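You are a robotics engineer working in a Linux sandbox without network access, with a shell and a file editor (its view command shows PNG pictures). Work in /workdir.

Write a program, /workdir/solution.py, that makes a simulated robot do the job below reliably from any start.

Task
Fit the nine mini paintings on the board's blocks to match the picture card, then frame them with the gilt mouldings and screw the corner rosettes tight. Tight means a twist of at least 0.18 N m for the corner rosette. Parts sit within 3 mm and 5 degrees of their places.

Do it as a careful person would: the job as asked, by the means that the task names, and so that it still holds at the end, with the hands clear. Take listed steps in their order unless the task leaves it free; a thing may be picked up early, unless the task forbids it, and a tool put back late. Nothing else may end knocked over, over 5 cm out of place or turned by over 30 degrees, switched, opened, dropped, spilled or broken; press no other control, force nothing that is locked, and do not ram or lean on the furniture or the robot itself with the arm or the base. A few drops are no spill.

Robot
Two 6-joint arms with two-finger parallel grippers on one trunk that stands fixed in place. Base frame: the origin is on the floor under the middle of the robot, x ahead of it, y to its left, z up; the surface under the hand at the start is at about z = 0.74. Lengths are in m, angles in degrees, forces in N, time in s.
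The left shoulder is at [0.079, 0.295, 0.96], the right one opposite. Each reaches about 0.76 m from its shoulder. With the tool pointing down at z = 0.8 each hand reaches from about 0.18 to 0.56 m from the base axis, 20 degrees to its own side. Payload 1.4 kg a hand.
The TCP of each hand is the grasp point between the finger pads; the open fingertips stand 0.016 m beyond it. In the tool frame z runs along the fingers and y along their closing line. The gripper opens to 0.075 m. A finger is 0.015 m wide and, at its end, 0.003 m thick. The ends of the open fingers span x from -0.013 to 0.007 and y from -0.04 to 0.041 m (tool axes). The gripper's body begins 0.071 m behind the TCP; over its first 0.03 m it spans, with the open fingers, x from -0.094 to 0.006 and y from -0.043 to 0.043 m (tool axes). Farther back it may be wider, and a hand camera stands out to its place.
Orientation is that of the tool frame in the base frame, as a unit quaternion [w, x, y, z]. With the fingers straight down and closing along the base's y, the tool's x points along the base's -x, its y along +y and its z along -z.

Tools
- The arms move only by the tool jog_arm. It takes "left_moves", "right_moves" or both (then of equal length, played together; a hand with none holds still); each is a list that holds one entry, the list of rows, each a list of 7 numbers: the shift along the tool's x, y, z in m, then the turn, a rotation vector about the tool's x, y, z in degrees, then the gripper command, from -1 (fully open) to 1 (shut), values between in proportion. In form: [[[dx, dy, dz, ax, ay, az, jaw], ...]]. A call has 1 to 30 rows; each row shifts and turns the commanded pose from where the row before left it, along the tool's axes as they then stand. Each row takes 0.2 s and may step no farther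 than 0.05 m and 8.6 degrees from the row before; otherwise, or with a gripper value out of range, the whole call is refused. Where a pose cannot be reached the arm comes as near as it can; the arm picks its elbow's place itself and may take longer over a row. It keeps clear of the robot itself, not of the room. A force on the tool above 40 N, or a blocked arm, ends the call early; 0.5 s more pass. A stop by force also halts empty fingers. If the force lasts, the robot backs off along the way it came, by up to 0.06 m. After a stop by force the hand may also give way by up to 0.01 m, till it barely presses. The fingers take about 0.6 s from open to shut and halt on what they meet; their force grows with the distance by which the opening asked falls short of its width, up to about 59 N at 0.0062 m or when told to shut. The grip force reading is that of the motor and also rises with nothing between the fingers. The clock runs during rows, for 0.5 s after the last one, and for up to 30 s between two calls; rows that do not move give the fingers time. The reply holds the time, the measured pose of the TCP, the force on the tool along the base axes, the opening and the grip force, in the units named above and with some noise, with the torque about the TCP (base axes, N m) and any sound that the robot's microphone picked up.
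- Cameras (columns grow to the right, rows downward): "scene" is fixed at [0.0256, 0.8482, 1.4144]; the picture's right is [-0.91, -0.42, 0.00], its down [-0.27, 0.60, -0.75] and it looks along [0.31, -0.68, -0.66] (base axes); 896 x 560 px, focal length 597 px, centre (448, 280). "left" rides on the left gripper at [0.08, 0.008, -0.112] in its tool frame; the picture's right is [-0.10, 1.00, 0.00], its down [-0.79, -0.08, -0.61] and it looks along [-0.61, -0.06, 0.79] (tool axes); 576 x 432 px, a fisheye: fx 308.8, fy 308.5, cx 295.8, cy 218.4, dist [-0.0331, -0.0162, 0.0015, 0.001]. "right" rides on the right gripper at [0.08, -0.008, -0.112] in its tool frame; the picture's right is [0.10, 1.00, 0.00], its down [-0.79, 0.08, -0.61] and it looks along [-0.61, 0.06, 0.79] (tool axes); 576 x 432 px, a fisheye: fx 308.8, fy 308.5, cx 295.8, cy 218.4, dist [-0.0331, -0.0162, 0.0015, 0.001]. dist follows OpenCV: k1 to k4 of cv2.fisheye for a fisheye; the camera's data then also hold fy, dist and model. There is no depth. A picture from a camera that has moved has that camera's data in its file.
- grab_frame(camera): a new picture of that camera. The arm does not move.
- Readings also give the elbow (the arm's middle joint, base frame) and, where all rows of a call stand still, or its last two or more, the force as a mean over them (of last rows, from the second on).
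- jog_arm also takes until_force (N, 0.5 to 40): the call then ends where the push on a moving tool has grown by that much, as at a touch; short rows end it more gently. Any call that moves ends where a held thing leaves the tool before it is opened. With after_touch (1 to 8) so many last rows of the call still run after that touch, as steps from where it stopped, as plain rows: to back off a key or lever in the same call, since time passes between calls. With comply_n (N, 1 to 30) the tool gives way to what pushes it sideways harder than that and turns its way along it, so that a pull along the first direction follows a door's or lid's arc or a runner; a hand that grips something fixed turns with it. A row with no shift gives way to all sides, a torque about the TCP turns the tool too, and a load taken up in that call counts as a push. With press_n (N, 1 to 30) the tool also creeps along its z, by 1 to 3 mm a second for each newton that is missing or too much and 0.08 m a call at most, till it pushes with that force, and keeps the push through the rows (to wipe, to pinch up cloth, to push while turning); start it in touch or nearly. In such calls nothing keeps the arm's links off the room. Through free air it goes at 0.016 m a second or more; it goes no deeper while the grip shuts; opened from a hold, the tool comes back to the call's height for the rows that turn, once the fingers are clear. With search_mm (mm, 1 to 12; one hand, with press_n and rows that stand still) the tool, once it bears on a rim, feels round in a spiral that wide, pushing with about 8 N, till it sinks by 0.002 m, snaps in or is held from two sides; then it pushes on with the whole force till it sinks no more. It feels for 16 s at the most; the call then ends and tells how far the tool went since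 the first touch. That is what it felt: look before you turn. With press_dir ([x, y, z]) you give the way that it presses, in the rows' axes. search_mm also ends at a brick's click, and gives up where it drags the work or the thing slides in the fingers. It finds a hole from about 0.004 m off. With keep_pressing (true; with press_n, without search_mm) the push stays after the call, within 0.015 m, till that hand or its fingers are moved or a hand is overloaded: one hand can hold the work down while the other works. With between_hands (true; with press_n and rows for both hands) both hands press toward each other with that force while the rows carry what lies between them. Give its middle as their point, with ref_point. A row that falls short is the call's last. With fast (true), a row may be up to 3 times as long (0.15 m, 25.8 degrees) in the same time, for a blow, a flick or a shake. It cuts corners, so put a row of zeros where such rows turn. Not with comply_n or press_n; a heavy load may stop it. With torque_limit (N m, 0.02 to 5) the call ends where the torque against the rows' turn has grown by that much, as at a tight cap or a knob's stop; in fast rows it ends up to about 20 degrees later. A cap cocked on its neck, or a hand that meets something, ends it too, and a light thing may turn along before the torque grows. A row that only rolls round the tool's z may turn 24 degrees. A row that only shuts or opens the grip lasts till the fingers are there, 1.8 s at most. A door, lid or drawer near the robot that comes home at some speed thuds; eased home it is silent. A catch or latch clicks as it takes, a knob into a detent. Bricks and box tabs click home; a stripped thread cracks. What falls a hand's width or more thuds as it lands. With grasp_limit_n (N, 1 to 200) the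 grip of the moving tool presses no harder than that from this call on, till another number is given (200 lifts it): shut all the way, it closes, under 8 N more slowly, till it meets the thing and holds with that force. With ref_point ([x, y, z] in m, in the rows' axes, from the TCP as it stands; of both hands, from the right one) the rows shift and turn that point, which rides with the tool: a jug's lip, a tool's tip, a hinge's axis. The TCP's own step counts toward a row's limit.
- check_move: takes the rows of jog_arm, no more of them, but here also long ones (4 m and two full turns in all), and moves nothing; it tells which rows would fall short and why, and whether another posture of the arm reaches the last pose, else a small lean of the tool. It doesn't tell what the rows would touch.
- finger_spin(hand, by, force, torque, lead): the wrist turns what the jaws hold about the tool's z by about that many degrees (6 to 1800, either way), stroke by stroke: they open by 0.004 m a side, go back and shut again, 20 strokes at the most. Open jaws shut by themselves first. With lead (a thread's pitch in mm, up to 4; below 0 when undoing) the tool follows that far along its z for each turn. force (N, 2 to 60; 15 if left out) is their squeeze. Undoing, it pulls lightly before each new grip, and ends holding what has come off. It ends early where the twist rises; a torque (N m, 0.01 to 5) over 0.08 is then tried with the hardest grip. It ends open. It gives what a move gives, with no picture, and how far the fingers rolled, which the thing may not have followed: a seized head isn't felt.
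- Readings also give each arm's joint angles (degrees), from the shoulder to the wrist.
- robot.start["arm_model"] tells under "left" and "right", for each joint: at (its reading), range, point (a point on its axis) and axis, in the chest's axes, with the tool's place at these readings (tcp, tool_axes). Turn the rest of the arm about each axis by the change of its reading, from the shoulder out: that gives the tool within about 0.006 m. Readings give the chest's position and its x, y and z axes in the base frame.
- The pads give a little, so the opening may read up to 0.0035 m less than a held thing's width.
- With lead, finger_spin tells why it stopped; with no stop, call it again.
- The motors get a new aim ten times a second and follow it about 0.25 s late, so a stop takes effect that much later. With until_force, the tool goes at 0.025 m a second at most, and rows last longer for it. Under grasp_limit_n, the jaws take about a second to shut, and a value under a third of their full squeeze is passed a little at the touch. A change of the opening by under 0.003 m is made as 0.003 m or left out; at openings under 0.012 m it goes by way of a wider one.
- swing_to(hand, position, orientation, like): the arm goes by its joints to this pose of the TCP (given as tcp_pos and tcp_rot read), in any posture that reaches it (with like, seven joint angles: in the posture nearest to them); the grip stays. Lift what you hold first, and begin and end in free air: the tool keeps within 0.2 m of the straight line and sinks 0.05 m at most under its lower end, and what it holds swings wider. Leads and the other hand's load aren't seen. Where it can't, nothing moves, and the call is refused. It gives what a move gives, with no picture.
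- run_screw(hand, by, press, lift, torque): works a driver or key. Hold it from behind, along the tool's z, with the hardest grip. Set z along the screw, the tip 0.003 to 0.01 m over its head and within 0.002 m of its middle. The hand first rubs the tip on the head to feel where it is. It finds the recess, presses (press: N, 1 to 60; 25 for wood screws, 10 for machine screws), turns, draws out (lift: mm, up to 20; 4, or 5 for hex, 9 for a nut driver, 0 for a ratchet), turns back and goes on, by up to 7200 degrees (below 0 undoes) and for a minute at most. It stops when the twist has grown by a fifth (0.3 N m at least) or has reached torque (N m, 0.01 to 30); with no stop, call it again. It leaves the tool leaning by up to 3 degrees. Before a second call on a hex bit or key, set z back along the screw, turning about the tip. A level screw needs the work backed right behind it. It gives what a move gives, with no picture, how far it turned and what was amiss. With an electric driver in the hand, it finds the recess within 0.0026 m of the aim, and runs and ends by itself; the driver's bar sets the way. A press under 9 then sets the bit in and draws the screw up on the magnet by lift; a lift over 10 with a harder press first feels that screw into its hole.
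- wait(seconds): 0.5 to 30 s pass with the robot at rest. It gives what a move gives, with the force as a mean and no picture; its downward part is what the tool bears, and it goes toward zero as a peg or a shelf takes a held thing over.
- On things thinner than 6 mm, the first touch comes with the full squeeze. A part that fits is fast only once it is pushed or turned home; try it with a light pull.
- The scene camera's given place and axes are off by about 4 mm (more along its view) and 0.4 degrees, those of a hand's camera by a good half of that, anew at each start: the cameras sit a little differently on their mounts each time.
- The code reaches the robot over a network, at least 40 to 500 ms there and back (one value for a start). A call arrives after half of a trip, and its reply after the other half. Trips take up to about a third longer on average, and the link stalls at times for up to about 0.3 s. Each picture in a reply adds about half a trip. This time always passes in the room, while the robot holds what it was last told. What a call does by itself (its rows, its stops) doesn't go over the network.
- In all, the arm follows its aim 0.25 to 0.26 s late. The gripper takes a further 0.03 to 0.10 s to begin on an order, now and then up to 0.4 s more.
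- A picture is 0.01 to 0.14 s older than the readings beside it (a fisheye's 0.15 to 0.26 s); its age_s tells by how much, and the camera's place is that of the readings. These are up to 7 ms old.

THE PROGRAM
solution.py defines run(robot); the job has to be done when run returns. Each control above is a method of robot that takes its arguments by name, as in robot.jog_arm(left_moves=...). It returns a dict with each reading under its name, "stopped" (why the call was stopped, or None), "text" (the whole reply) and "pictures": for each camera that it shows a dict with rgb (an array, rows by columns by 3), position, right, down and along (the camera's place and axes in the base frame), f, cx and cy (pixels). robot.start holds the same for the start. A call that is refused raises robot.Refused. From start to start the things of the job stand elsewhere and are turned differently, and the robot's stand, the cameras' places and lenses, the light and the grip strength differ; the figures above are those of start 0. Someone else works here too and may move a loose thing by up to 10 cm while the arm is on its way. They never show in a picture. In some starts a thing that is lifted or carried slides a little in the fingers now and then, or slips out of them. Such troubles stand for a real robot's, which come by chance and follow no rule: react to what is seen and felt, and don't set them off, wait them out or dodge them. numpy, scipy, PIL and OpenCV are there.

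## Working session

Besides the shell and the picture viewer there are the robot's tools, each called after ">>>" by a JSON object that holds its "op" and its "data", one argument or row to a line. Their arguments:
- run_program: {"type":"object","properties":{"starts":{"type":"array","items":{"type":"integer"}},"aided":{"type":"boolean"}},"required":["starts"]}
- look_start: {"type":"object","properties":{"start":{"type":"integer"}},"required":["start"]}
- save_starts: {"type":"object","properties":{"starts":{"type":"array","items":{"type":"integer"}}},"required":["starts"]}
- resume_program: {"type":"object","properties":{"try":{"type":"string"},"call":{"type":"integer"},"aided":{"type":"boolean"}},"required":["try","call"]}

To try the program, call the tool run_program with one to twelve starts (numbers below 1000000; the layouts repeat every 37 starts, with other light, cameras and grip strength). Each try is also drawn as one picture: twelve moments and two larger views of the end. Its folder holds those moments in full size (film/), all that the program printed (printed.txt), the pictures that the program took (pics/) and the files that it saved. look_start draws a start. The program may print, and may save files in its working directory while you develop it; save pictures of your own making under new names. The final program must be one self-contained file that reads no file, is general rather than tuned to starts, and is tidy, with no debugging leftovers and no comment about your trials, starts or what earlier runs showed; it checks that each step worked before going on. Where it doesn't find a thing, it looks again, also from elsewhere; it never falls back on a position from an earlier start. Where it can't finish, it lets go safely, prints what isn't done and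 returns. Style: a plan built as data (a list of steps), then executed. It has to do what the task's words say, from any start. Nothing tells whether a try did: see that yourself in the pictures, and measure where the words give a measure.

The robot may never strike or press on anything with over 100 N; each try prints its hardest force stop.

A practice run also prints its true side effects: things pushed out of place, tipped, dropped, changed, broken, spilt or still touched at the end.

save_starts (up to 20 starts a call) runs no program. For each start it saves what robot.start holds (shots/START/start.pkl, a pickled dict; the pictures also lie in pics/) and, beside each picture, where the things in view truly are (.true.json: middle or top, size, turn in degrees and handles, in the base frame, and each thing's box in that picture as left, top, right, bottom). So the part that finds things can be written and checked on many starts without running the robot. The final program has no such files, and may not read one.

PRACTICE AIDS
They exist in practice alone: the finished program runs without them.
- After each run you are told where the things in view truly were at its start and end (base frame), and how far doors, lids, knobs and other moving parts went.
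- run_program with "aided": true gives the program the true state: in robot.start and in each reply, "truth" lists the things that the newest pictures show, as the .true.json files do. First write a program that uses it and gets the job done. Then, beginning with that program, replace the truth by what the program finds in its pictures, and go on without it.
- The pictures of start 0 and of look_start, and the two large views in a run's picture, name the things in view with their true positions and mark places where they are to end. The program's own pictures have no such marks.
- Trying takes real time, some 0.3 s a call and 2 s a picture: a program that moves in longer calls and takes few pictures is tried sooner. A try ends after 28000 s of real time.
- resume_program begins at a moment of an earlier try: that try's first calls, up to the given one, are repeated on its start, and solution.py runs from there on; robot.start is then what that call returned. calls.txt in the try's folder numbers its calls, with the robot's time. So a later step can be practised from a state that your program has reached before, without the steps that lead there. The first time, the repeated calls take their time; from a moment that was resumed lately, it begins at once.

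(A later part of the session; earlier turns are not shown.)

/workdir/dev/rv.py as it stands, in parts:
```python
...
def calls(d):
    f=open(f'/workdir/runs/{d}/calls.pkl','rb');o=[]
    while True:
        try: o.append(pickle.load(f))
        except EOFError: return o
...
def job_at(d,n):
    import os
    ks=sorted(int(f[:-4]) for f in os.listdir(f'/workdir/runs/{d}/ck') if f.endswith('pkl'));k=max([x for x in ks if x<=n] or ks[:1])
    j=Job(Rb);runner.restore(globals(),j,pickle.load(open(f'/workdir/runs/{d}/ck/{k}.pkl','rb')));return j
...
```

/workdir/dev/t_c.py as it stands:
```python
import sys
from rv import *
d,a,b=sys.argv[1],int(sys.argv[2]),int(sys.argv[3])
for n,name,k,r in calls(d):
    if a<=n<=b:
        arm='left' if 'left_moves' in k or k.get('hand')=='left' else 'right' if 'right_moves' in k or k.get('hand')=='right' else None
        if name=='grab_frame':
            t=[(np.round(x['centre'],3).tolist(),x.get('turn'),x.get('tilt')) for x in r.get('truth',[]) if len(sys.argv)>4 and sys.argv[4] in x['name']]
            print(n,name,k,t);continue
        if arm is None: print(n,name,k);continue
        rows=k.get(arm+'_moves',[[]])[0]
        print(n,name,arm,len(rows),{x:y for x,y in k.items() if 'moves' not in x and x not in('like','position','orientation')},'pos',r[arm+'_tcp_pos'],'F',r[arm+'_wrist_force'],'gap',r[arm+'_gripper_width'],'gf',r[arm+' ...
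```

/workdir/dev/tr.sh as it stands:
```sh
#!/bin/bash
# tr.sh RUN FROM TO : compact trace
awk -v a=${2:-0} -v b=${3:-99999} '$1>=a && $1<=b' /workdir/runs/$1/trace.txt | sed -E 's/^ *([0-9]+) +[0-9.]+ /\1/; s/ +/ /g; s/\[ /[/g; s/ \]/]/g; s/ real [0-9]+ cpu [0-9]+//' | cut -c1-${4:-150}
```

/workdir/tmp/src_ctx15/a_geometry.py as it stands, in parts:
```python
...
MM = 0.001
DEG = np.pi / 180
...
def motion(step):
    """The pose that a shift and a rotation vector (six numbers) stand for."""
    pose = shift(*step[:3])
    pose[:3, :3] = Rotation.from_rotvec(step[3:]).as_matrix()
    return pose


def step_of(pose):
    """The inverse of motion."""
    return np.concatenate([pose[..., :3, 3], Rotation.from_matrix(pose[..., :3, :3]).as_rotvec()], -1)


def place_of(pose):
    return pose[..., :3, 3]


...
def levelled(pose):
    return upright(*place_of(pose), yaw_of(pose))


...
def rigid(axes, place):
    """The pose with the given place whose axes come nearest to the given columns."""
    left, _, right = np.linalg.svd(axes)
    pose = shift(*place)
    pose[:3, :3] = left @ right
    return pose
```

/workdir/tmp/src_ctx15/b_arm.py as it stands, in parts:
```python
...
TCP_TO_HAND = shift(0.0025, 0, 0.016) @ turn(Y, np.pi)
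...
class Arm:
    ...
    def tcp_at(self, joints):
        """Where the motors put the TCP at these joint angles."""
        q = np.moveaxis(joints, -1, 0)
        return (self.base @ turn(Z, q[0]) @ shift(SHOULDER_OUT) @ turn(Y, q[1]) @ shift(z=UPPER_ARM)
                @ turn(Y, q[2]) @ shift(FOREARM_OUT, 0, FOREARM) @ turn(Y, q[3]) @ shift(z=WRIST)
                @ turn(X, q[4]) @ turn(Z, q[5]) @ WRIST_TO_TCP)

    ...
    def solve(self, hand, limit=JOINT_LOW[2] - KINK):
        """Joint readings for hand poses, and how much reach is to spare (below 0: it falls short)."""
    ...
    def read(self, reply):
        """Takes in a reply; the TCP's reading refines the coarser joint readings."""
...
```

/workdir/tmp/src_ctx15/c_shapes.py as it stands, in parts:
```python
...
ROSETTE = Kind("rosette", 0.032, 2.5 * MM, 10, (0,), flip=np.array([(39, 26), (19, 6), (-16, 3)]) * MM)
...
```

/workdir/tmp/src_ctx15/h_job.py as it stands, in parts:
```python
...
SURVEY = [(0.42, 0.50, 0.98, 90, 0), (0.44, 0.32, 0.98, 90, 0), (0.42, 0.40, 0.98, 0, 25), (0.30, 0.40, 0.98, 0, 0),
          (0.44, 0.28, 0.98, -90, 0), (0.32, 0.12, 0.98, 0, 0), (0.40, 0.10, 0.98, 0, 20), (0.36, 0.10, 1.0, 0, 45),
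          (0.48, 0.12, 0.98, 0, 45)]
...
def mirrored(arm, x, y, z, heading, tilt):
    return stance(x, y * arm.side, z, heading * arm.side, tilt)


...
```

```bash
cd /workdir/dev; cat > t_c2.py <<'E'
import sys
from rv import *
for d,a,b,side in(('052_start3729',983,988,0),('052_start3729',1040,1045,0),('052_start3735',475,479,1),('052_start3731',853,858,0),('052_start3731',1497,1503,0)):
    j=job_at(d,a);arm=j.arms[side];h0=None;print(d)
    for n,name,k,r in calls(d):
        if a<=n<=b and name=='jog_arm':
            arm.read(r);arm.joints=arm.motors;h=arm.hand
            if h0 is None: h0=levelled(h)
            p=place_of(inv(h0)@h);print('  ',n,'x %.0f y %.0f z %.0f'%(p[0]/MM,p[1]/MM,(h[2,3]-.74)/MM),'tilt %.0f'%np.degrees(np.arcsin(h[2,0])),'F',np.round(h0[:3,:3].T@arm.force,1),arm.gap)
E
python t_c2.py; grep -n "SETBACK\|DROP\|FLIP\|turn_over\|tip_over\|find \|askew\|grasp gap" ../runs/052_start3728/trace.txt | sed -n '14,60p' | cut -c1-150
```

```text
052_start3729
   983 x 0 y 0 z 209 tilt 47 F [-0.4  1.5 -0.9] 0.023
   984 x 0 y -0 z 210 tilt 47 F [-0.5  0.7 -0.7] 0.0237
   985 x -63 y 0 z 200 tilt 48 F [ 0.7 -2.   1. ] 0.0237
   986 x -132 y -2 z 202 tilt 52 F [1.9 1.3 6.2] 0.024
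   987 x -205 y -3 z 148 tilt 51 F [-0.1  1.5  5.8] 0.0237
   988 x -234 y 1 z 90 tilt 49 F [ 0.   1.1 -0.2] 0.0166
052_start3729
   1040 x 0 y 0 z 208 tilt 46 F [ 0.7 -0.9  0.5] 0.023
   1041 x -0 y 0 z 208 tilt 46 F [ 0.1 -0.6 -0.3] 0.0237
   1042 x -66 y -3 z 200 tilt 48 F [ 0.3 -1.6 -0.7] 0.0237
   1043 x -134 y -5 z 199 tilt 52 F [0.8 1.3 3.7] 0.0237
   1044 x -202 y -6 z 137 tilt 52 F [ 0.4 -0.3  5.8] 0.0237
   1045 x -228 y -4 z 100 tilt 48 F [0.5 0.6 0.4] 0.0157
052_start3735
   475 x 0 y 0 z 212 tilt 47 F [-1.1  1.  -1.2] 0.0229
   476 x -1 y 0 z 211 tilt 47 F [-0.4  0.9 -1.5] 0.0238
   477 x -64 y 2 z 198 tilt 47 F [ 1.1 -0.3  0.3] 0.0238
   478 x -133 y -0 z 201 tilt 51 F [ 1.7 -0.4  4.7] 0.0241
   479 x -189 y -0 z 157 tilt 50 F [ 0.7 -0.4 -0.4] 0.0238
052_start3731
   853 x -0 y 0 z 211 tilt 47 F [-0.5  0.1 -0.6] 0.0229
   854 x 1 y 0 z 211 tilt 47 F [-0.5  0.5 -0.1] 0.0237
   855 x -66 y -0 z 196 tilt 47 F [ 1.2 -1.  -0.3] 0.0237
   856 x -136 y -1 z 198 tilt 51 F [ 2.4 -0.6  2. ] 0.0237
   857 x -181 y -4 z 175 tilt 58 F [0.9 0.1 5.3] 0.0238
   858 x -245 y -2 z 75 tilt 48 F [0.6 0.4 1.4] 0.0187
052_start3731
   1497 x 0 y 0 z 210 tilt 47 F [-1.6  0.4 -0.7] 0.0229
   1498 x 1 y 0 z 211 tilt 47 F [-1.1  0.3  0.2] 0.0237
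   1499 x -60 y -2 z 204 tilt 48 F [ 1.8 -0.3  0.7] 0.0234
   1500 x -132 y -2 z 204 tilt 52 F [ 0.1 -0.3  3.3] 0.0234
   1501 x -206 y -3 z 139 tilt 50 F [ 0.  -0.1 -0.5] 0.0235
   1502 x -254 y -3 z 48 tilt 47 F [0.5 0.8 0.6] 0.0235
   1503 x -261 y -3 z 10 tilt 47 F [-0.8  0.7 -0.2] 0.0235
94: 274  492.9   grasp gap 0.049 True
111: 310  540.9   grasp gap 0.0492 True
121: 325  561.5  SETBACK Setback('the painting is not where it was')
128: 344  586.0   grasp gap 0.049 True
141: 375  627.7   grasp gap 0.049 True
150: 396  658.4   grasp gap 0.0492 True
163: 421  692.1   grasp gap 0.049 True
177: 451  732.0   grasp gap 0.049 True
186: 474  762.8   grasp gap 0.0492 True
208: 518  820.0   grasp gap 0.049 True
220: 545  855.9   grasp gap 0.049 True
233: 571  895.2   grasp gap 0.023 True
257: 645  994.6   grasp gap 0.0232 True
259: 650 1004.2  DROP moulding 13 [ -0.4 113.3  52.9  -0.    0.3   0.1]
260: 650 1004.2  SETBACK Setback('dropped')
263: 656 1010.6  find moulding 13
296: 713 1157.3   search_askew True
297: 713 1157.3  find (0.403 0.119 0.754 h4 t0) lean0 askew 
324: 754 1244.6   grasp gap 0.023 True
341: 792 1293.4   grasp gap 0.0226 True
350: 804 1313.0  SETBACK Setback('the moulding is not where it was')
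353: 810 1322.2  find moulding 11
358: 818 1341.3  find (0.504 -0.410 0.735 h-106 t0) lean0  
363: 820 1345.7  SETBACK Setback('the moulding is not where it was')
366: 826 1354.7  find moulding 11
369: 828 1358.2  find (0.509 -0.394 0.737 h-107 t0) lean0  
371: 828 1358.2  find rosette 16
372: 831 1365.9  find (0.636 -0.102 0.741 h-0 t0) lean0  
377: 838 1377.9   grasp gap 0.0232 True
379: 840 1379.8  SETBACK Setback('the moulding is not held face up')
385: 856 1400.7  find moulding 11
389: 862 1414.1  find (0.519 -0.405 0.735 h-93 t-0) lean0  
395: 874 1431.9   grasp gap 0.023 True
434: 948 1552.3   grasp gap 0.0306 True
443: 966 1588.0   grasp gap 0.0306 True
475:1023 1702.2   grasp gap 0.0304 True
513:1099 1842.0   grasp gap 0.0298 True
515:1104 1850.3  DROP rosette 14 [-113.8 -114.5   54.5   -0.     0.2   15.1]
516:1104 1850.3  SETBACK Setback('dropped')
519:1110 1856.7  find rosette 14
520:1112 1859.7  find (0.282 -0.117 0.775 h-0 t-3) lean3  
541:1141 1922.4   grasp gap 0.0304 True
550:1158 1947.8   grasp gap 0.0306 True
```

```bash
cd /workdir; grep -n "blocked" runs/052_start3733/trace.txt | cut -c1-100 | head -20; dev/tr.sh 052_start3733 640 1000 120 | grep -v "sight \|see_work\|sits" | head -70
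```

```text
283: 671 1250.7     ! jog_arm [('stopped', 'stopped in row 19 (left hand): the arm was blocked; the 
284: 672 1252.0  SETBACK Setback('stopped in row 19 (left hand): the arm was blocked; the commanded 
288: 679 1265.0     ! jog_arm [('stopped', 'stopped in row 19 (left hand): the arm was blocked; the 
289: 680 1266.4  SETBACK Setback('stopped in row 19 (left hand): the arm was blocked; the commanded 
320: 726 1390.2     ! jog_arm [('stopped', 'stopped in row 19 (left hand): the arm was blocked; the 
321: 727 1391.5  SETBACK Setback('stopped in row 19 (left hand): the arm was blocked; the commanded 
352: 774 1515.7     ! jog_arm [('stopped', 'stopped in row 19 (left hand): the arm was blocked; the 
353: 775 1517.1  SETBACK Setback('stopped in row 19 (left hand): the arm was blocked; the commanded 
473:1041 2163.5     ! jog_arm [('stopped', 'stopped in row 19 (left hand): the arm was blocked; the 
474:1042 2164.9  SETBACK Setback('stopped in row 19 (left hand): the arm was blocked; the commanded 
506:1110 2335.1     ! jog_arm [('stopped', 'stopped in row 19 (left hand): the arm was blocked; the 
507:1111 2336.5  SETBACK Setback('stopped in row 19 (left hand): the arm was blocked; the commanded 
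511:1118 2349.2     ! jog_arm [('stopped', 'stopped in row 18 (left hand): the arm was blocked; the 
512:1119 2350.6  SETBACK Setback('stopped in row 18 (left hand): the arm was blocked; the commanded 
671 ! jog_arm [('stopped', 'stopped in row 19 (left hand): the arm was blocked; the commanded pose is now the measured o
672 SETBACK Setback('stopped in row 19 (left hand): the arm was blocked; the commanded pose is now the measured one')
672 ===== recover
678 ===== look for lost parts
678 find moulding 15
679 ! jog_arm [('stopped', 'stopped in row 19 (left hand): the arm was blocked; the commanded pose is now the measured o
680 SETBACK Setback('stopped in row 19 (left hand): the arm was blocked; the commanded pose is now the measured one')
680 ===== recover
686 ===== look for lost parts
686 find moulding 15
726 ! jog_arm [('stopped', 'stopped in row 19 (left hand): the arm was blocked; the commanded pose is now the measured o
727 SETBACK Setback('stopped in row 19 (left hand): the arm was blocked; the commanded pose is now the measured one')
727 ===== recover
733 ===== look for lost parts
733 find moulding 15
774 ! jog_arm [('stopped', 'stopped in row 19 (left hand): the arm was blocked; the commanded pose is now the measured o
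775 SETBACK Setback('stopped in row 19 (left hand): the arm was blocked; the commanded pose is now the measured one')
775 ===== recover
781 ===== lay moulding 4
781 push moulding (0.623 -0.168 0.735 h93 t-0) (0.638 -0.223 0.735 h163 t0) 0.06
794 lower [1.1 1.1 1.5 0.1 -0. 0.1] True
802 push (0.564 -0.143 0.736 h70 t0)
802 take right moulding 9 from (0.545 -0.194 0.743 h70 t10) to (0.266 -0.037 0.759 h89 t10) final e0.0
816 lower [-1.6 2.1 -0.7 0.4 0.3 -0.] True
819 grasp gap 0.0229 True
822 see_load [53.8 -16.3] p10.3 s0.85
836 steer
840 steer
857 look_at right (0.236 0.018 0.879 h0 t20) eye [-9. 148. 224.] n1004 s0.90
857 gaps [1.7 0.9] n67 s0.99
857 ===== lay moulding 3
857 find moulding 15
912 find (0.392 -0.119 0.740 h179 t0) lean0 
912 push moulding (0.392 -0.119 0.740 h179 t0) (0.505 -0.119 0.740 h-136 t0) 0.06
916 SETBACK Setback('the moulding is not where it was')
916 ===== recover
922 ===== lay moulding 3
922 find moulding 15
978 find (0.392 -0.119 0.740 h179 t0) lean0 
978 push moulding (0.392 -0.119 0.740 h179 t0) (0.504 -0.119 0.740 h-136 t0) 0.04
992 lower [-1.8 0.6 0.2 -0.1 0.4 -0.2] True
1000 push None
1000 find moulding 15
```

```bash
cd /workdir/dev; ls ../runs/052_start3735/views | sed 's/.pkl//' | sort -n | awk '$1>=487 && $1<=545' | tr '\n' ' '; python rv.py 052_start3735 489,491,493,495,507,509 3 0.9
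```

```text
489 491 493 495 498 500 502 504 508 510 512 514 516 518 520 522 524 528 530 532 534 536 538 540 542 544 Traceback (most recent call last):
  File "/workdir/dev/rv.py", line 50, in <module>
    a=sys.argv;show(a[1],[int(x) for x in a[2].split(',')],int(a[3]) if len(a)>3 else 2,float(a[4]) if len(a)>4 else 1.3,int(a[5]) if len(a)>5 else None)
               ~~~~^^^^^^^^^^^^^^^^^^^^^^^^^^^^^^^^^^^^^^^^^^^^^^^^^^^^^^^^^^^^^^^^^^^^^^^^^^^^^^^^^^^^^^^^^^^^^^^^^^^^^^^^^^^^^^^^^^^^^^^^^^^^^^^^^^^^^^
  File "/workdir/dev/rv.py", line 39, in show
    j,v=view_at(d,n);it=[(BOARD+j.scene.shape_of(j.scene.fitted()),j.scene.board)]+[(p.shape,p.pose) for p in j.scene.loose() if p.pose is not None]
        ~~~~~~~^^^^^
  File "/workdir/dev/rv.py", line 20, in view_at
    j=j or job_at(d,n);r=pickle.load(open(f'/workdir/runs/{d}/views/{n}.pkl','rb'));a=j.arms[r['arm']=='right']
                                     ~~~~^^^^^^^^^^^^^^^^^^^^^^^^^^^^^^^^^^^^^^^^^
FileNotFoundError: [Errno 2] No such file or directory: '/workdir/runs/052_start3735/views/507.pkl'
```

```bash
cd /workdir/dev; python rv.py 052_start3735 489,491,493,495,508,510 3 0.8; python t_c.py 052_start3733 664 690; python - <<'E'
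import sys; sys.path.insert(0,'/workdir/dev')
from rv import *
for n,name,k,r in calls('052_start3733'):
    if n in(669,671,678,679,724,726,1039,1041,1118): print(n,name,r.get('left_joint angles'),r.get('left_tcp_pos'),r.get('left_elbow'),r.get('right_tcp_pos'),r['text'][:300] if n==671 else '')
E
```

```text
664 jog_arm right 7 {'fast': True} pos [0.3971, -0.1, 0.9918] F [-0.4, -0.7, 1.7] gap 0.0744 gf 0.0  []
665 grab_frame {'camera': 'right'} []
666 jog_arm right 11 {} pos [0.3541, -0.1019, 1.0121] F [0.3, 0.6, 0.9] gap 0.0744 gf 0.1  []
667 grab_frame {'camera': 'right'} []
668 jog_arm right 8 {} pos [0.4701, -0.121, 0.9868] F [-0.8, -0.8, -0.2] gap 0.0744 gf 0.0  []
669 grab_frame {'camera': 'right'} []
670 jog_arm right 14 {} pos [0.2047, -0.4704, 0.9946] F [-0.3, 1.7, -0.6] gap 0.0744 gf 0.0  []
671 jog_arm left 19 {} pos [0.5155, 0.5454, 0.9785] F [1.2, 0.4, -0.1] gap 0.0747 gf 0.0 stopped in row 19 (left hand): the arm w []
672 wait {'seconds': 0.5}
673 wait {'seconds': 0.5}
674 jog_arm left 2 {} pos [0.5182, 0.5475, 0.9833] F [0.6, 1.0, 0.4] gap 0.0747 gf 0.0  []
675 swing_to left 0 {'hand': 'left'} pos [0.5178, 0.5477, 0.9812] F [0.6, 0.4, 0.6] gap 0.0747 gf 0.0  []
676 wait {'seconds': 0.5}
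677 jog_arm right 2 {} pos [0.205, -0.4707, 0.9947] F [-0.1, 0.8, 0.4] gap 0.0744 gf 0.0  []
678 swing_to right 0 {'hand': 'right'} pos [0.205, -0.4706, 0.9947] F [0.1, 0.3, -0.3] gap 0.0744 gf 0.1  []
679 jog_arm left 19 {} pos [0.2067, 0.444, 0.9888] F [0.0, -0.4, -1.3] gap 0.0747 gf 0.0 stopped in row 19 (left hand): the arm w []
680 wait {'seconds': 0.5}
681 wait {'seconds': 0.5}
682 jog_arm left 2 {} pos [0.2104, 0.4481, 0.992] F [0.0, -0.1, -0.1] gap 0.0747 gf 0.0  []
683 swing_to left 0 {'hand': 'left'} pos [0.2111, 0.4479, 0.9919] F [-0.1, -0.3, -0.8] gap 0.0747 gf 0.0  []
684 wait {'seconds': 0.5}
685 jog_arm right 2 {} pos [0.205, -0.4707, 0.9948] F [-0.7, -0.6, -0.4] gap 0.0744 gf 0.0  []
686 swing_to right 0 {'hand': 'right'} pos [0.205, -0.4707, 0.9948] F [-0.2, 0.3, -0.1] gap 0.0744 gf 0.0  []
687 jog_arm right 13 {'fast': True} pos [0.3498, -0.1504, 0.9669] F [-0.3, 0.8, 0.1] gap 0.0744 gf 0.0  []
688 grab_frame {'camera': 'right'} []
689 jog_arm right 12 {'fast': True} pos [0.3363, -0.0577, 0.9691] F [-0.1, -1.1, -0.1] gap 0.0744 gf 0.0  []
690 grab_frame {'camera': 'right'} []
669 grab_frame None None None None 
671 jog_arm [-32.3, 58.6, 0.0, 17.2, 87.3, 90.7, 58.6] [0.5155, 0.5454, 0.9785] [0.2681, 0.4309, 1.097] [0.2049, -0.4707, 0.9947] clock: 1250.7
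left_tcp_pos: [0.5155, 0.5454, 0.9785]
left_tcp_rot: [-0.145, 0.705, -0.694, 0.028]
left_wrist_force: [1.2, 0.4, -0.1]
left_mean force: [0.24, 0.62, -0.21]
left_ft_torque: [-0.01, 0.03, -0.03]
left_gripper_width: 0.0747
left_gripper_force: 0.0
left_joint angles: [-32.3, 58.6, 0.0, 17.2
678 swing_to [-32.4, 57.3, 0.0, 19.5, 85.3, 90.7, 58.6] [0.5176, 0.5479, 0.9807] [0.265, 0.43, 1.1031] [0.205, -0.4706, 0.9947] 
679 jog_arm [-44.6, 3.7, 0.0, 101.2, 84.7, 90.2, 1.0] [0.2067, 0.444, 0.9888] [0.0861, 0.3259, 1.2229] [0.205, -0.4707, 0.9947] 
724 grab_frame None None None None 
726 jog_arm [-32.2, 59.3, 0.0, 17.7, 87.9, 90.4, 58.3] [0.5129, 0.5422, 0.9696] [0.2689, 0.4319, 1.095] [0.2049, -0.471, 0.996] 
1039 grab_frame None None None None 
1041 jog_arm [-32.2, 59.1, 0.0, 17.7, 88.2, 90.4, 58.3] [0.512, 0.5422, 0.9721] [0.2682, 0.431, 1.096] [0.2041, -0.468, 0.9954] 
1118 jog_arm [-44.8, 3.5, 0.0, 101.6, 84.5, 90.2, 0.8] [0.2053, 0.4444, 0.9882] [0.0858, 0.325, 1.2239] [0.2042, -0.4698, 0.9953] 
```

View /workdir/tmp/a.png

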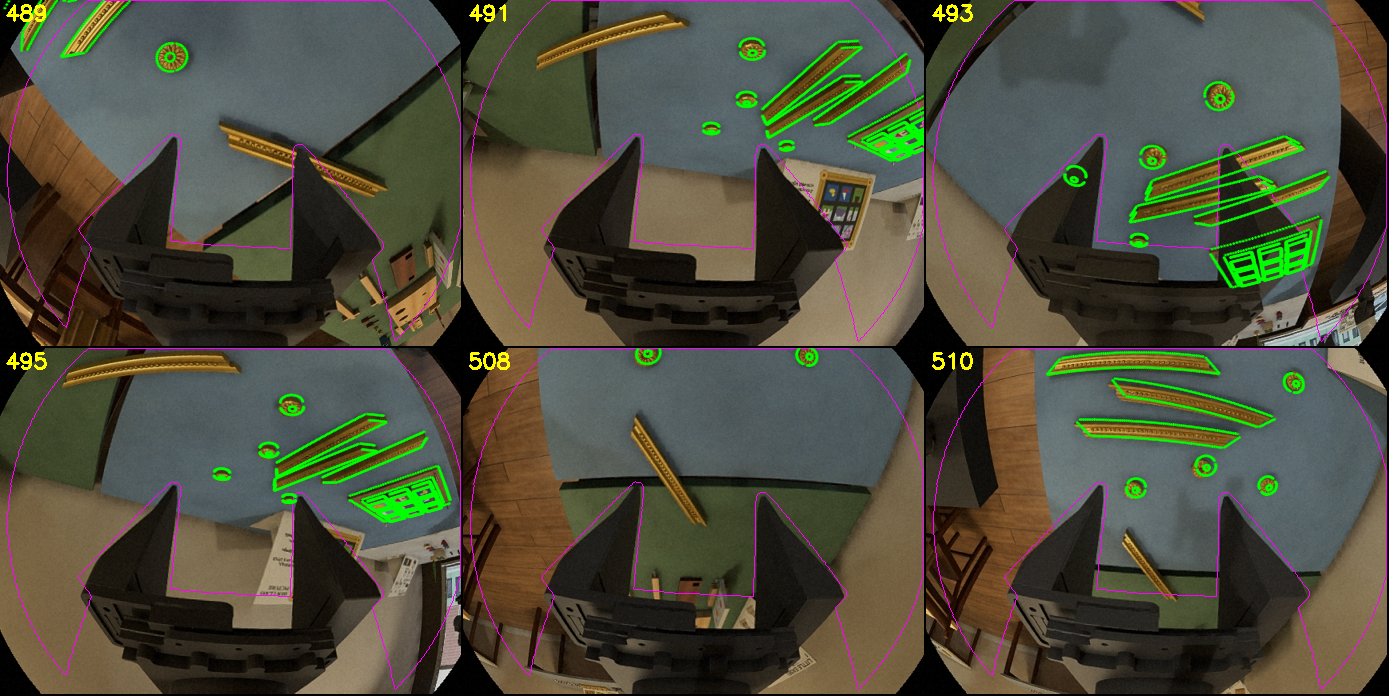

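```bash
cd /workdir/dev; python - <<'E'
import sys; sys.path.insert(0,'/workdir/dev')
from rv import *
C={c[0]:c for c in calls('052_start3733')}
j=job_at('052_start3733',678);a=j.arms[0];print(a.calibration/([DEG]*6+[MM]*3+[DEG]*2+[MM]*3+[DEG]*3))
def nominal(T):
    c,f=a.calibration,a.frame;a.calibration,a.frame=0*c,np.eye(4);q=a.solve(T@TCP_TO_HAND,limit=0);a.calibration,a.frame=c,f;return q
T=a.tcp_at(a.aim);print('aim',a.aim/DEG,a.joints/DEG)
for row in C[679][2]['left_moves'][0]:
    T=T@motion(np.array(row[:6])*([1]*3+[DEG]*3));q,s=nominal(T);print(np.round(row[:6],3),q/DEG,place_of(T).round(4)*1000)
print(C[679][3]['text'][:900])
print([k for k in C[671][3] if 'left' in k or 'right' not in k])
for p in SURVEY: print(p,a.solve(mirrored(a,*p))[0]/DEG,a.solve(mirrored(a,*p))[1])
E
grep -l "was blocked" ../runs/*/trace.txt
```

```text
[  0.    0.4   0.1  -7.2   0.4   0.6 -31.2   0.3   6.    0.2  -0.3  -0.1  -0.9  -1.4  -0.3   0.2  -0.1]
aim [ 32.4  57.2  19.2  85.3  -0.6 -58.5] [ 32.4  57.3  19.2  85.4  -0.6 -58.6]
[-0.   0.  -0.  -0.1  0.9  1.2] [ 33.1  53.2  25.7  83.4   0.3 -56.7] [508.2 547.1 987.9]
[ 0.   0.  -0.  -0.3  0.9  1.2] [ 33.6  49.8  31.8  81.5   1.1 -55. ] [498.9 544.4 988.7]
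[ 0.   0.  -0.  -0.3  0.9  1.2] [ 34.1  46.4  37.9  79.6   1.8 -53.3] [488.7 541.  988.8]
[ 0.   0.  -0.  -0.3  0.9  1.2] [ 34.5  43.   43.9  77.7   2.5 -51.6] [477.6 536.8 988.2]
[ 0.   0.  -0.  -0.8  1.7  2.6] [ 35.4  39.5  49.6  77.4   3.5 -48.1] [458.6 531.1 989.5]
[ 0.   0.  -0.  -0.7  1.8  2.5] [ 36.3  35.9  55.3  77.1   4.5 -44.5] [439.1 524.5 990.2]
[ 0.   0.  -0.  -1.1  1.8  2.6] [ 37.2  32.9  59.6  77.8   5.1 -40.9] [419.1 518.  991.3]
[ 0.   0.  -0.  -0.7  1.6  2.6] [ 38.1  30.   63.9  78.3   5.7 -37.3] [400.  511.5 992.2]
[ 0.   0.  -0.  -1.   1.4  2.7] [ 38.8  27.4  67.6  79.    5.8 -33.6] [380.9 505.6 993.3]
[ 0.   0.  -0.  -0.8  1.5  2.7] [ 39.6  24.7  71.4  79.7   6.  -29.9] [361.9 499.2 994.1]
[ 0.   0.  -0.  -1.5  1.   2.8] [ 40.4  22.1  74.9  80.5   5.2 -26.2] [341.9 494.4 994.8]
[ 0.   0.  -0.  -0.9  1.4  2.8] [ 41.1  19.5  78.4  81.3   4.9 -22.5] [322.9 488.  995.6]
[ 0.   0.  -0.  -2.1  2.4  5.8] [ 42.4  14.2  85.3  82.8   3.7 -15.2] [285.  475.5 997.1]
[ 0.   0.  -0.  -2.3  2.1  5.9] [43.6  8.7 92.2 84.   1.7 -7.9] [247.1 462.9 998.2]
[ 0.   0.   0.  -1.3  0.9  3. ] [44.2  5.6 95.7 84.5  0.5 -4.3] [228.1 456.7 998.8]
[ 0.   0.   0.  -0.7  0.6  1.8] [44.5  3.8 97.8 84.9 -0.2 -2.2] [216.8 452.9 998.9]
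[ 0.   0.   0.  -0.3  0.3  0.8] [44.7  3.  98.8 85.  -0.6 -1.2] [211.5 451.  998.9]
[ 0.   0.   0.  -0.1  0.1  0.4] [44.8  2.6 99.2 85.1 -0.7 -0.8] [209.3 450.2 998.9]
[ 0.  0.  0.  0. -0.  0.] [44.8  2.6 99.2 85.1 -0.7 -0.8] [209.3 450.2 998.9]
clock: 1265.0
left_tcp_pos: [0.2067, 0.444, 0.9888]
left_tcp_rot: [-0.079, -0.386, 0.919, -0.029]
left_wrist_force: [0.0, -0.4, -1.3]
left_ft_torque: [0.0, -0.01, 0.0]
left_gripper_width: 0.0747
left_gripper_force: 0.0
left_joint angles: [-44.6, 3.7, 0.0, 101.2, 84.7, 90.2, 1.0]
left_elbow: [0.0861, 0.3259, 1.2229]
right_tcp_pos: [0.205, -0.4707, 0.9947]
right_tcp_rot: [-0.01, 0.362, 0.932, -0.005]
right_wrist_force: [0.7, 0.0, 0.3]
right_ft_torque: [0.01, 0.0, 0.0]
right_gripper_width: 0.0744
right_gripper_force: 0.0
right_joint angles: [-47.8, -0.3, 0.0, 101.8, 79.3, 91.1, -5.3]
right_elbow: [0.0729, -0.314, 1.224]
left joints allow a turn about the tool's z of: [120.0, -120.0]
chest position: [-0.0001, 0.0001, 0.9601]
chest axes: [[1.0, 0.0, 0.0], [0.0, 1.0, 0.0], [0.0, 0.0, 1.0]]
stops so far: 2
stopped in row 19 (left hand): the arm was blocked; the commanded pose is now the measure
['stopped', 'text', 'clock', 'left_tcp_pos', 'left_tcp_rot', 'left_wrist_force', 'left_mean force', 'left_ft_torque', 'left_gripper_width', 'left_gripper_force', 'left_joint angles', 'left_elbow', "left joints allow a turn about the tool's z of", 'chest position', 'chest axes', 'stops so far', 'stopped in row 19 (left hand)', 'truth']
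(0.42, 0.5, 0.98, 90, 0) [ 32.   55.3  19.9 111.8  -0.4 -58.5] -0.0034664743309233415
(0.44, 0.32, 0.98, 90, 0) [  9.1  34.6  56.8  95.6  -0.2 -81.5] 0.041965178203817455
(0.42, 0.4, 0.98, 0, 25) [15.5 14.9 86.2 61.8  6.3 13.6] 0.12099284645815084
(0.3, 0.4, 0.98, 0, 0) [17.3 13.4 87.2 86.5 -0.3 16.8] 0.12522814150748957
(0.44, 0.28, 0.98, -90, 0) [-9.2 34.6 56.7 95.6 -0.1 80.2] 0.04181292796791014
(0.32, 0.12, 0.98, 0, 0) [-28.   25.1  71.1  90.6  -0.1 -28.6] 0.0755198456570183
(0.4, 0.1, 0.98, 0, 20) [-29.6  25.2  70.6  73.4  -9.8 -28.7] 0.07433994229410518
(0.36, 0.1, 1.0, 0, 45) [-40.3  -1.9 107.4  44.  -27.3 -31.7] 0.20349061084486458
(0.48, 0.12, 0.98, 0, 45) [-26.9  17.   91.3  36.9 -18.7 -20.5] 0.13112630076036008
../runs/040_start2008/trace.txt
../runs/041_start2008/trace.txt
../runs/050_start3722/trace.txt
../runs/051_start3713/trace.txt
../runs/052_start3733/trace.txt
```

```bash
cd /workdir/dev; grep -h -B1 "was blocked" ../runs/050_start3722/trace.txt ../runs/051_start3713/trace.txt | grep -v SETBACK | cut -c1-110; python - <<'E'
import sys; sys.path.insert(0,'/workdir/dev')
from rv import *
for d in('052_start3733','050_start3722','051_start3713'):
  C=calls(d);cmd={};out=[]
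  def tcp(r,a):
    w,*xyz=r[a+'_tcp_rot'];return rigid(Rotation.from_quat([*xyz,w]).as_matrix(),r[a+'_tcp_pos'])
  for n,name,k,r in C:
    if name=='swing_to':
        w,*xyz=k['orientation'];cmd[k['hand']]=rigid(Rotation.from_quat([*xyz,w]).as_matrix(),k['position'])
    if name=='jog_arm':
        a='left' if 'left_moves' in k else 'right'
        if a in cmd:
            for row in k[a+'_moves'][0]: cmd[a]=cmd[a]@motion(np.array(row[:6])*([1]*3+[DEG]*3))
            e=step_of(inv(cmd[a])@tcp(r,a));out.append((norm(e[:3])/MM,norm(e[3:])/DEG,n,a,len(k[a+'_moves'][0]),k.get('fast'),(r.get('stopped') or '')[:50],r[a+'_joint angles'][3],r['clock']-prev))
            if r.get('stopped'): cmd[a]=tcp(r,a)
    prev=r.get('clock',0)
  print(d)
  for i,o in enumerate(sorted(out,reverse=True)):
    if i<7 or 'block' in o[6] or 'was' in o[6]: print('  %.1f mm %.1f deg'%o[:2],*o[2:-1],'%.1fs'%o[-1])
E
```

```text
 656  966.8  see_work [-1.3  3.3 -4.3 -0.6  0.4  0.4] B [411.4   8.7   0.6] n827 s0.90 F [-15.2  -7.9   4.5] L
 660  971.9    ! jog_arm [('stopped', 'stopped in row 3 (right hand): the arm was blocked; the commanded pose 
--
1766 4100.3  ===== recover real 5170 cpu 1224
1771 4106.2    ! jog_arm [('stopped', 'stopped in row 4 (right hand): the arm was blocked (hand on something o
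--
2103 4547.1  see_work [ 4.4 -1.4 24.3 -0.3 -0.2  0.1] B [420.   20.    0.2] n908 s0.91 F [ 1.2  0.2 -0.1] L -
2105 4549.7    ! jog_arm [('stopped', 'stopped in row 1 (right hand): the arm was blocked; the commanded pose 
052_start3733
  29.2 mm 5.1 deg 97 right 5 None  80.0 1.9s
  28.7 mm 5.8 deg 95 right 5 None  82.7 2.0s
  27.8 mm 5.1 deg 100 right 5 None  75.0 1.9s
  27.5 mm 5.1 deg 98 right 5 None  77.8 1.9s
  27.4 mm 5.0 deg 94 right 5 None  83.1 1.9s
  27.2 mm 5.1 deg 99 right 5 None  76.6 1.9s
  26.5 mm 4.9 deg 774 left 19 None stopped in row 19 (left hand): the arm was blocked 19.2 5.2s
  24.4 mm 4.4 deg 726 left 19 None stopped in row 19 (left hand): the arm was blocked 17.7 5.3s
  24.1 mm 4.6 deg 1110 left 19 None stopped in row 19 (left hand): the arm was blocked 17.6 5.3s
  21.6 mm 4.1 deg 1041 left 19 None stopped in row 19 (left hand): the arm was blocked 17.7 5.2s
  16.9 mm 3.1 deg 671 left 19 None stopped in row 19 (left hand): the arm was blocked 17.2 5.3s
  12.9 mm 2.8 deg 1118 left 18 None stopped in row 18 (left hand): the arm was blocked 101.6 5.1s
  12.2 mm 2.8 deg 679 left 19 None stopped in row 19 (left hand): the arm was blocked 101.2 5.3s
050_start3722
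  43.8 mm 8.5 deg 1758 left 5 None  84.4 1.6s
  41.2 mm 8.4 deg 1759 left 5 None  84.6 1.6s
  40.2 mm 7.8 deg 1756 left 5 None  82.8 1.6s
  36.8 mm 7.1 deg 259 right 5 None  94.4 1.6s
  36.2 mm 6.2 deg 1754 left 5 None  81.4 1.6s
  35.4 mm 7.6 deg 1757 left 5 None  82.9 1.5s
  34.4 mm 6.7 deg 258 right 5 None  92.2 1.6s
  16.1 mm 2.2 deg 660 right 3 None stopped in row 3 (right hand): the arm was blocked 28.9 1.3s
051_start3713
  42.6 mm 6.3 deg 1762 right 5 None  30.7 4096.7s
  33.6 mm 6.0 deg 1773 right 4 None  30.8 1.4s
  32.7 mm 6.6 deg 125 left 5 None  77.4 1.6s
  32.7 mm 6.3 deg 127 left 5 None  84.2 1.5s
  32.4 mm 6.3 deg 126 left 5 None  80.5 1.6s
  31.8 mm 6.4 deg 2105 right 3 None stopped in row 1 (right hand): the arm was blocked 31.9 0.7s
  30.3 mm 6.4 deg 124 left 5 None  75.5 1.6s
  20.8 mm 2.1 deg 1771 right 4 None stopped in row 4 (right hand): the arm was blocked 35.1 1.7s
```

```bash
cd /workdir/dev; python - <<'E'
import sys; sys.path.insert(0,'/workdir/dev')
from rv import *
import os
for d,ns in(('052_start3729',(90,582,665,776,889,1053,1121,1190,1260)),('052_start3735',(90,434,560,850))):
  for n in ns:
    j=job_at(d,n);print(d,n,[None if p.pose is None else tuple((place_of(p.pose)*1000).round().astype(int).tolist())+(('D',) if p.face_down else ()) for p in j.scene.parts if p.kind is ROSETTE])
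E
python rv.py 052_start3729 903,914,917,1109 2 1.1
```

```text
052_start3729 90 [(493, -257, 739), (575, -279, 739), (434, -369, 739), (304, -201, 739)]
052_start3729 582 [(493, -257, 739), (575, -279, 739), (434, -369, 739), (300, -205, 738)]
052_start3729 665 [(493, -257, 739), (575, -279, 739), (434, -369, 739), (300, -205, 738)]
052_start3729 776 [(506, -272, 730), (586, -294, 729), (432, -374, 733), (306, -211, 731)]
052_start3729 889 [(503, -264, 731), (589, -287, 730), (441, -379, 733), (306, -211, 731)]
052_start3729 1053 [(503, -264, 731), (589, -287, 730), (441, -379, 733), (306, -211, 731)]
052_start3729 1121 [(492, -259, 738), (576, -282, 737), (431, -378, 731), (298, -204, 732)]
052_start3729 1190 [(496, -260, 731), (581, -283, 731), (435, -376, 731), (306, -210, 732)]
052_start3729 1260 [(491, -258, 739), (586, -294, 730), (437, -380, 732), (297, -201, 736)]
052_start3735 90 [(637, -423, 739), (400, -458, 740), (512, -407, 739), (633, -227, 739)]
052_start3735 434 [(637, -423, 739), (400, -458, 740), (512, -407, 739), (633, -227, 739)]
052_start3735 560 [(642, -426, 736), (402, -459, 739), (513, -411, 735), (643, -236, 734)]
052_start3735 850 [(646, -432, 732), (401, -466, 733), (516, -422, 731), (635, -227, 742)]
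```

View /workdir/tmp/a.png

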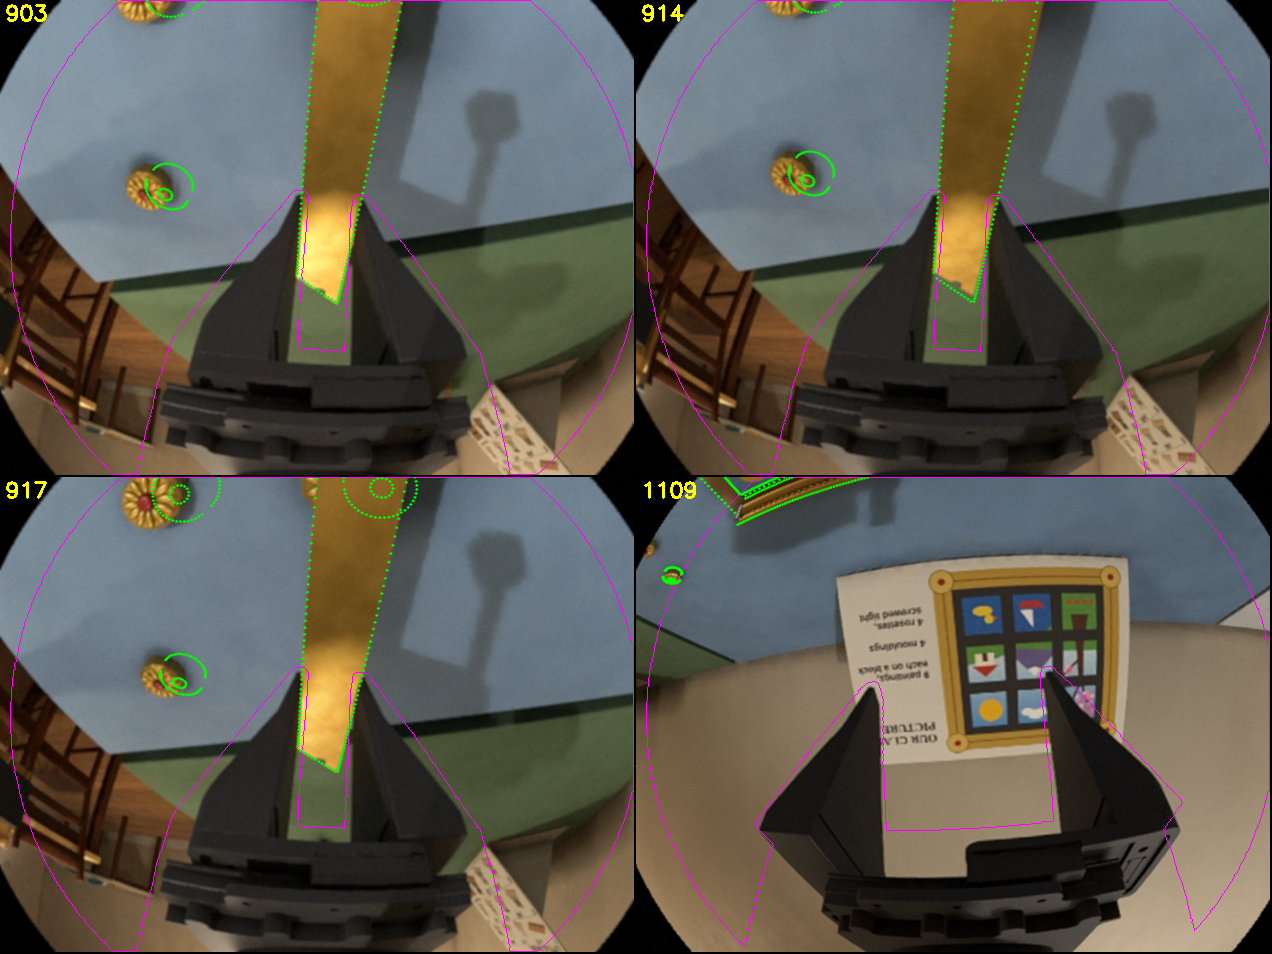

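```bash
cd /workdir; cat src/a_geometry.py | sed -n 1,109p
```

```text
"""Fits nine mini paintings on a board as a picture card shows them, frames them with four
mouldings and screws four rosettes tight.

The hand cameras find all things by their known shapes, and views of the board calibrate the arms.
The job is a list of steps (see make_plan); each step looks again, acts and checks its result.
Lengths are in metres and angles in radians; a pose is a 4 x 4 matrix.
"""
from contextlib import suppress
from dataclasses import dataclass, replace
from functools import cached_property, partial
from itertools import groupby, product

import cv2
import numpy as np
from numpy.linalg import inv, norm
from scipy.optimize import least_squares, linprog
from scipy.spatial.transform import Rotation

MM = 0.001
DEG = np.pi / 180
QUARTER = np.pi / 2
X, Y, Z = range(3)
TABLE = 0.74


class Setback(Exception):
    """Something did not go as planned; the step may be tried again."""


# ---------------------------------------------------------------------------------------- poses

def shift(x=0.0, y=0.0, z=0.0):
    offset = np.stack(np.broadcast_arrays(x, y, z), -1)
    pose = np.tile(np.eye(4), offset.shape[:-1] + (1, 1))
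    pose[..., :3, 3] = offset
    return pose


def turn(axis, angle):
    pose = np.tile(np.eye(4), np.shape(angle) + (1, 1))
    i, j = (axis + 1) % 3, (axis + 2) % 3
    pose[..., i, i] = pose[..., j, j] = np.cos(angle)
    pose[..., j, i] = np.sin(angle)
    pose[..., i, j] = -np.sin(angle)
    return pose


def upright(x, y, z, yaw):
    return shift(x, y, z) @ turn(Z, yaw)


def stance(x, y, z, heading, tilt):
    """A hand's pose: its heading, and its tilt back toward its camera, in degrees."""
    return upright(x, y, z, np.multiply(heading, DEG)) @ turn(Y, np.multiply(tilt, -DEG))


def motion(step):
    """The pose that a shift and a rotation vector (six numbers) stand for."""
    pose = shift(*step[:3])
    pose[:3, :3] = Rotation.from_rotvec(step[3:]).as_matrix()
    return pose


def step_of(pose):
    """The inverse of motion."""
    return np.concatenate([pose[..., :3, 3], Rotation.from_matrix(pose[..., :3, :3]).as_rotvec()], -1)


def place_of(pose):
    return pose[..., :3, 3]


def yaw_of(pose):
    return np.arctan2(pose[..., 1, 0], pose[..., 0, 0])


def lean_of(pose):
    return np.arccos(np.clip(pose[..., 2, 2], -1, 1))


def levelled(pose):
    return upright(*place_of(pose), yaw_of(pose))


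def miss(pose, place):
    """How far a pose is from a place: sideways and upward, and by which angle."""
    step = step_of(inv(place) @ pose)
    return norm(step[:2]), step[2], norm(step[3:])


def apply(pose, points):
    return np.asarray(points) @ np.swapaxes(pose[..., :3, :3], -1, -2) + (
        place_of(pose) if pose.ndim == 2 else place_of(pose)[..., None, :])


def wrap(angle, period=2 * np.pi):
    return (angle + period / 2) % period - period / 2


def unit(vectors):
    return vectors / (norm(vectors, axis=-1, keepdims=True) + 1e-12)


def rigid(axes, place):
    """The pose with the given place whose axes come nearest to the given columns."""
    left, _, right = np.linalg.svd(axes)
    pose = shift(*place)
    pose[:3, :3] = left @ right
    return pose
```

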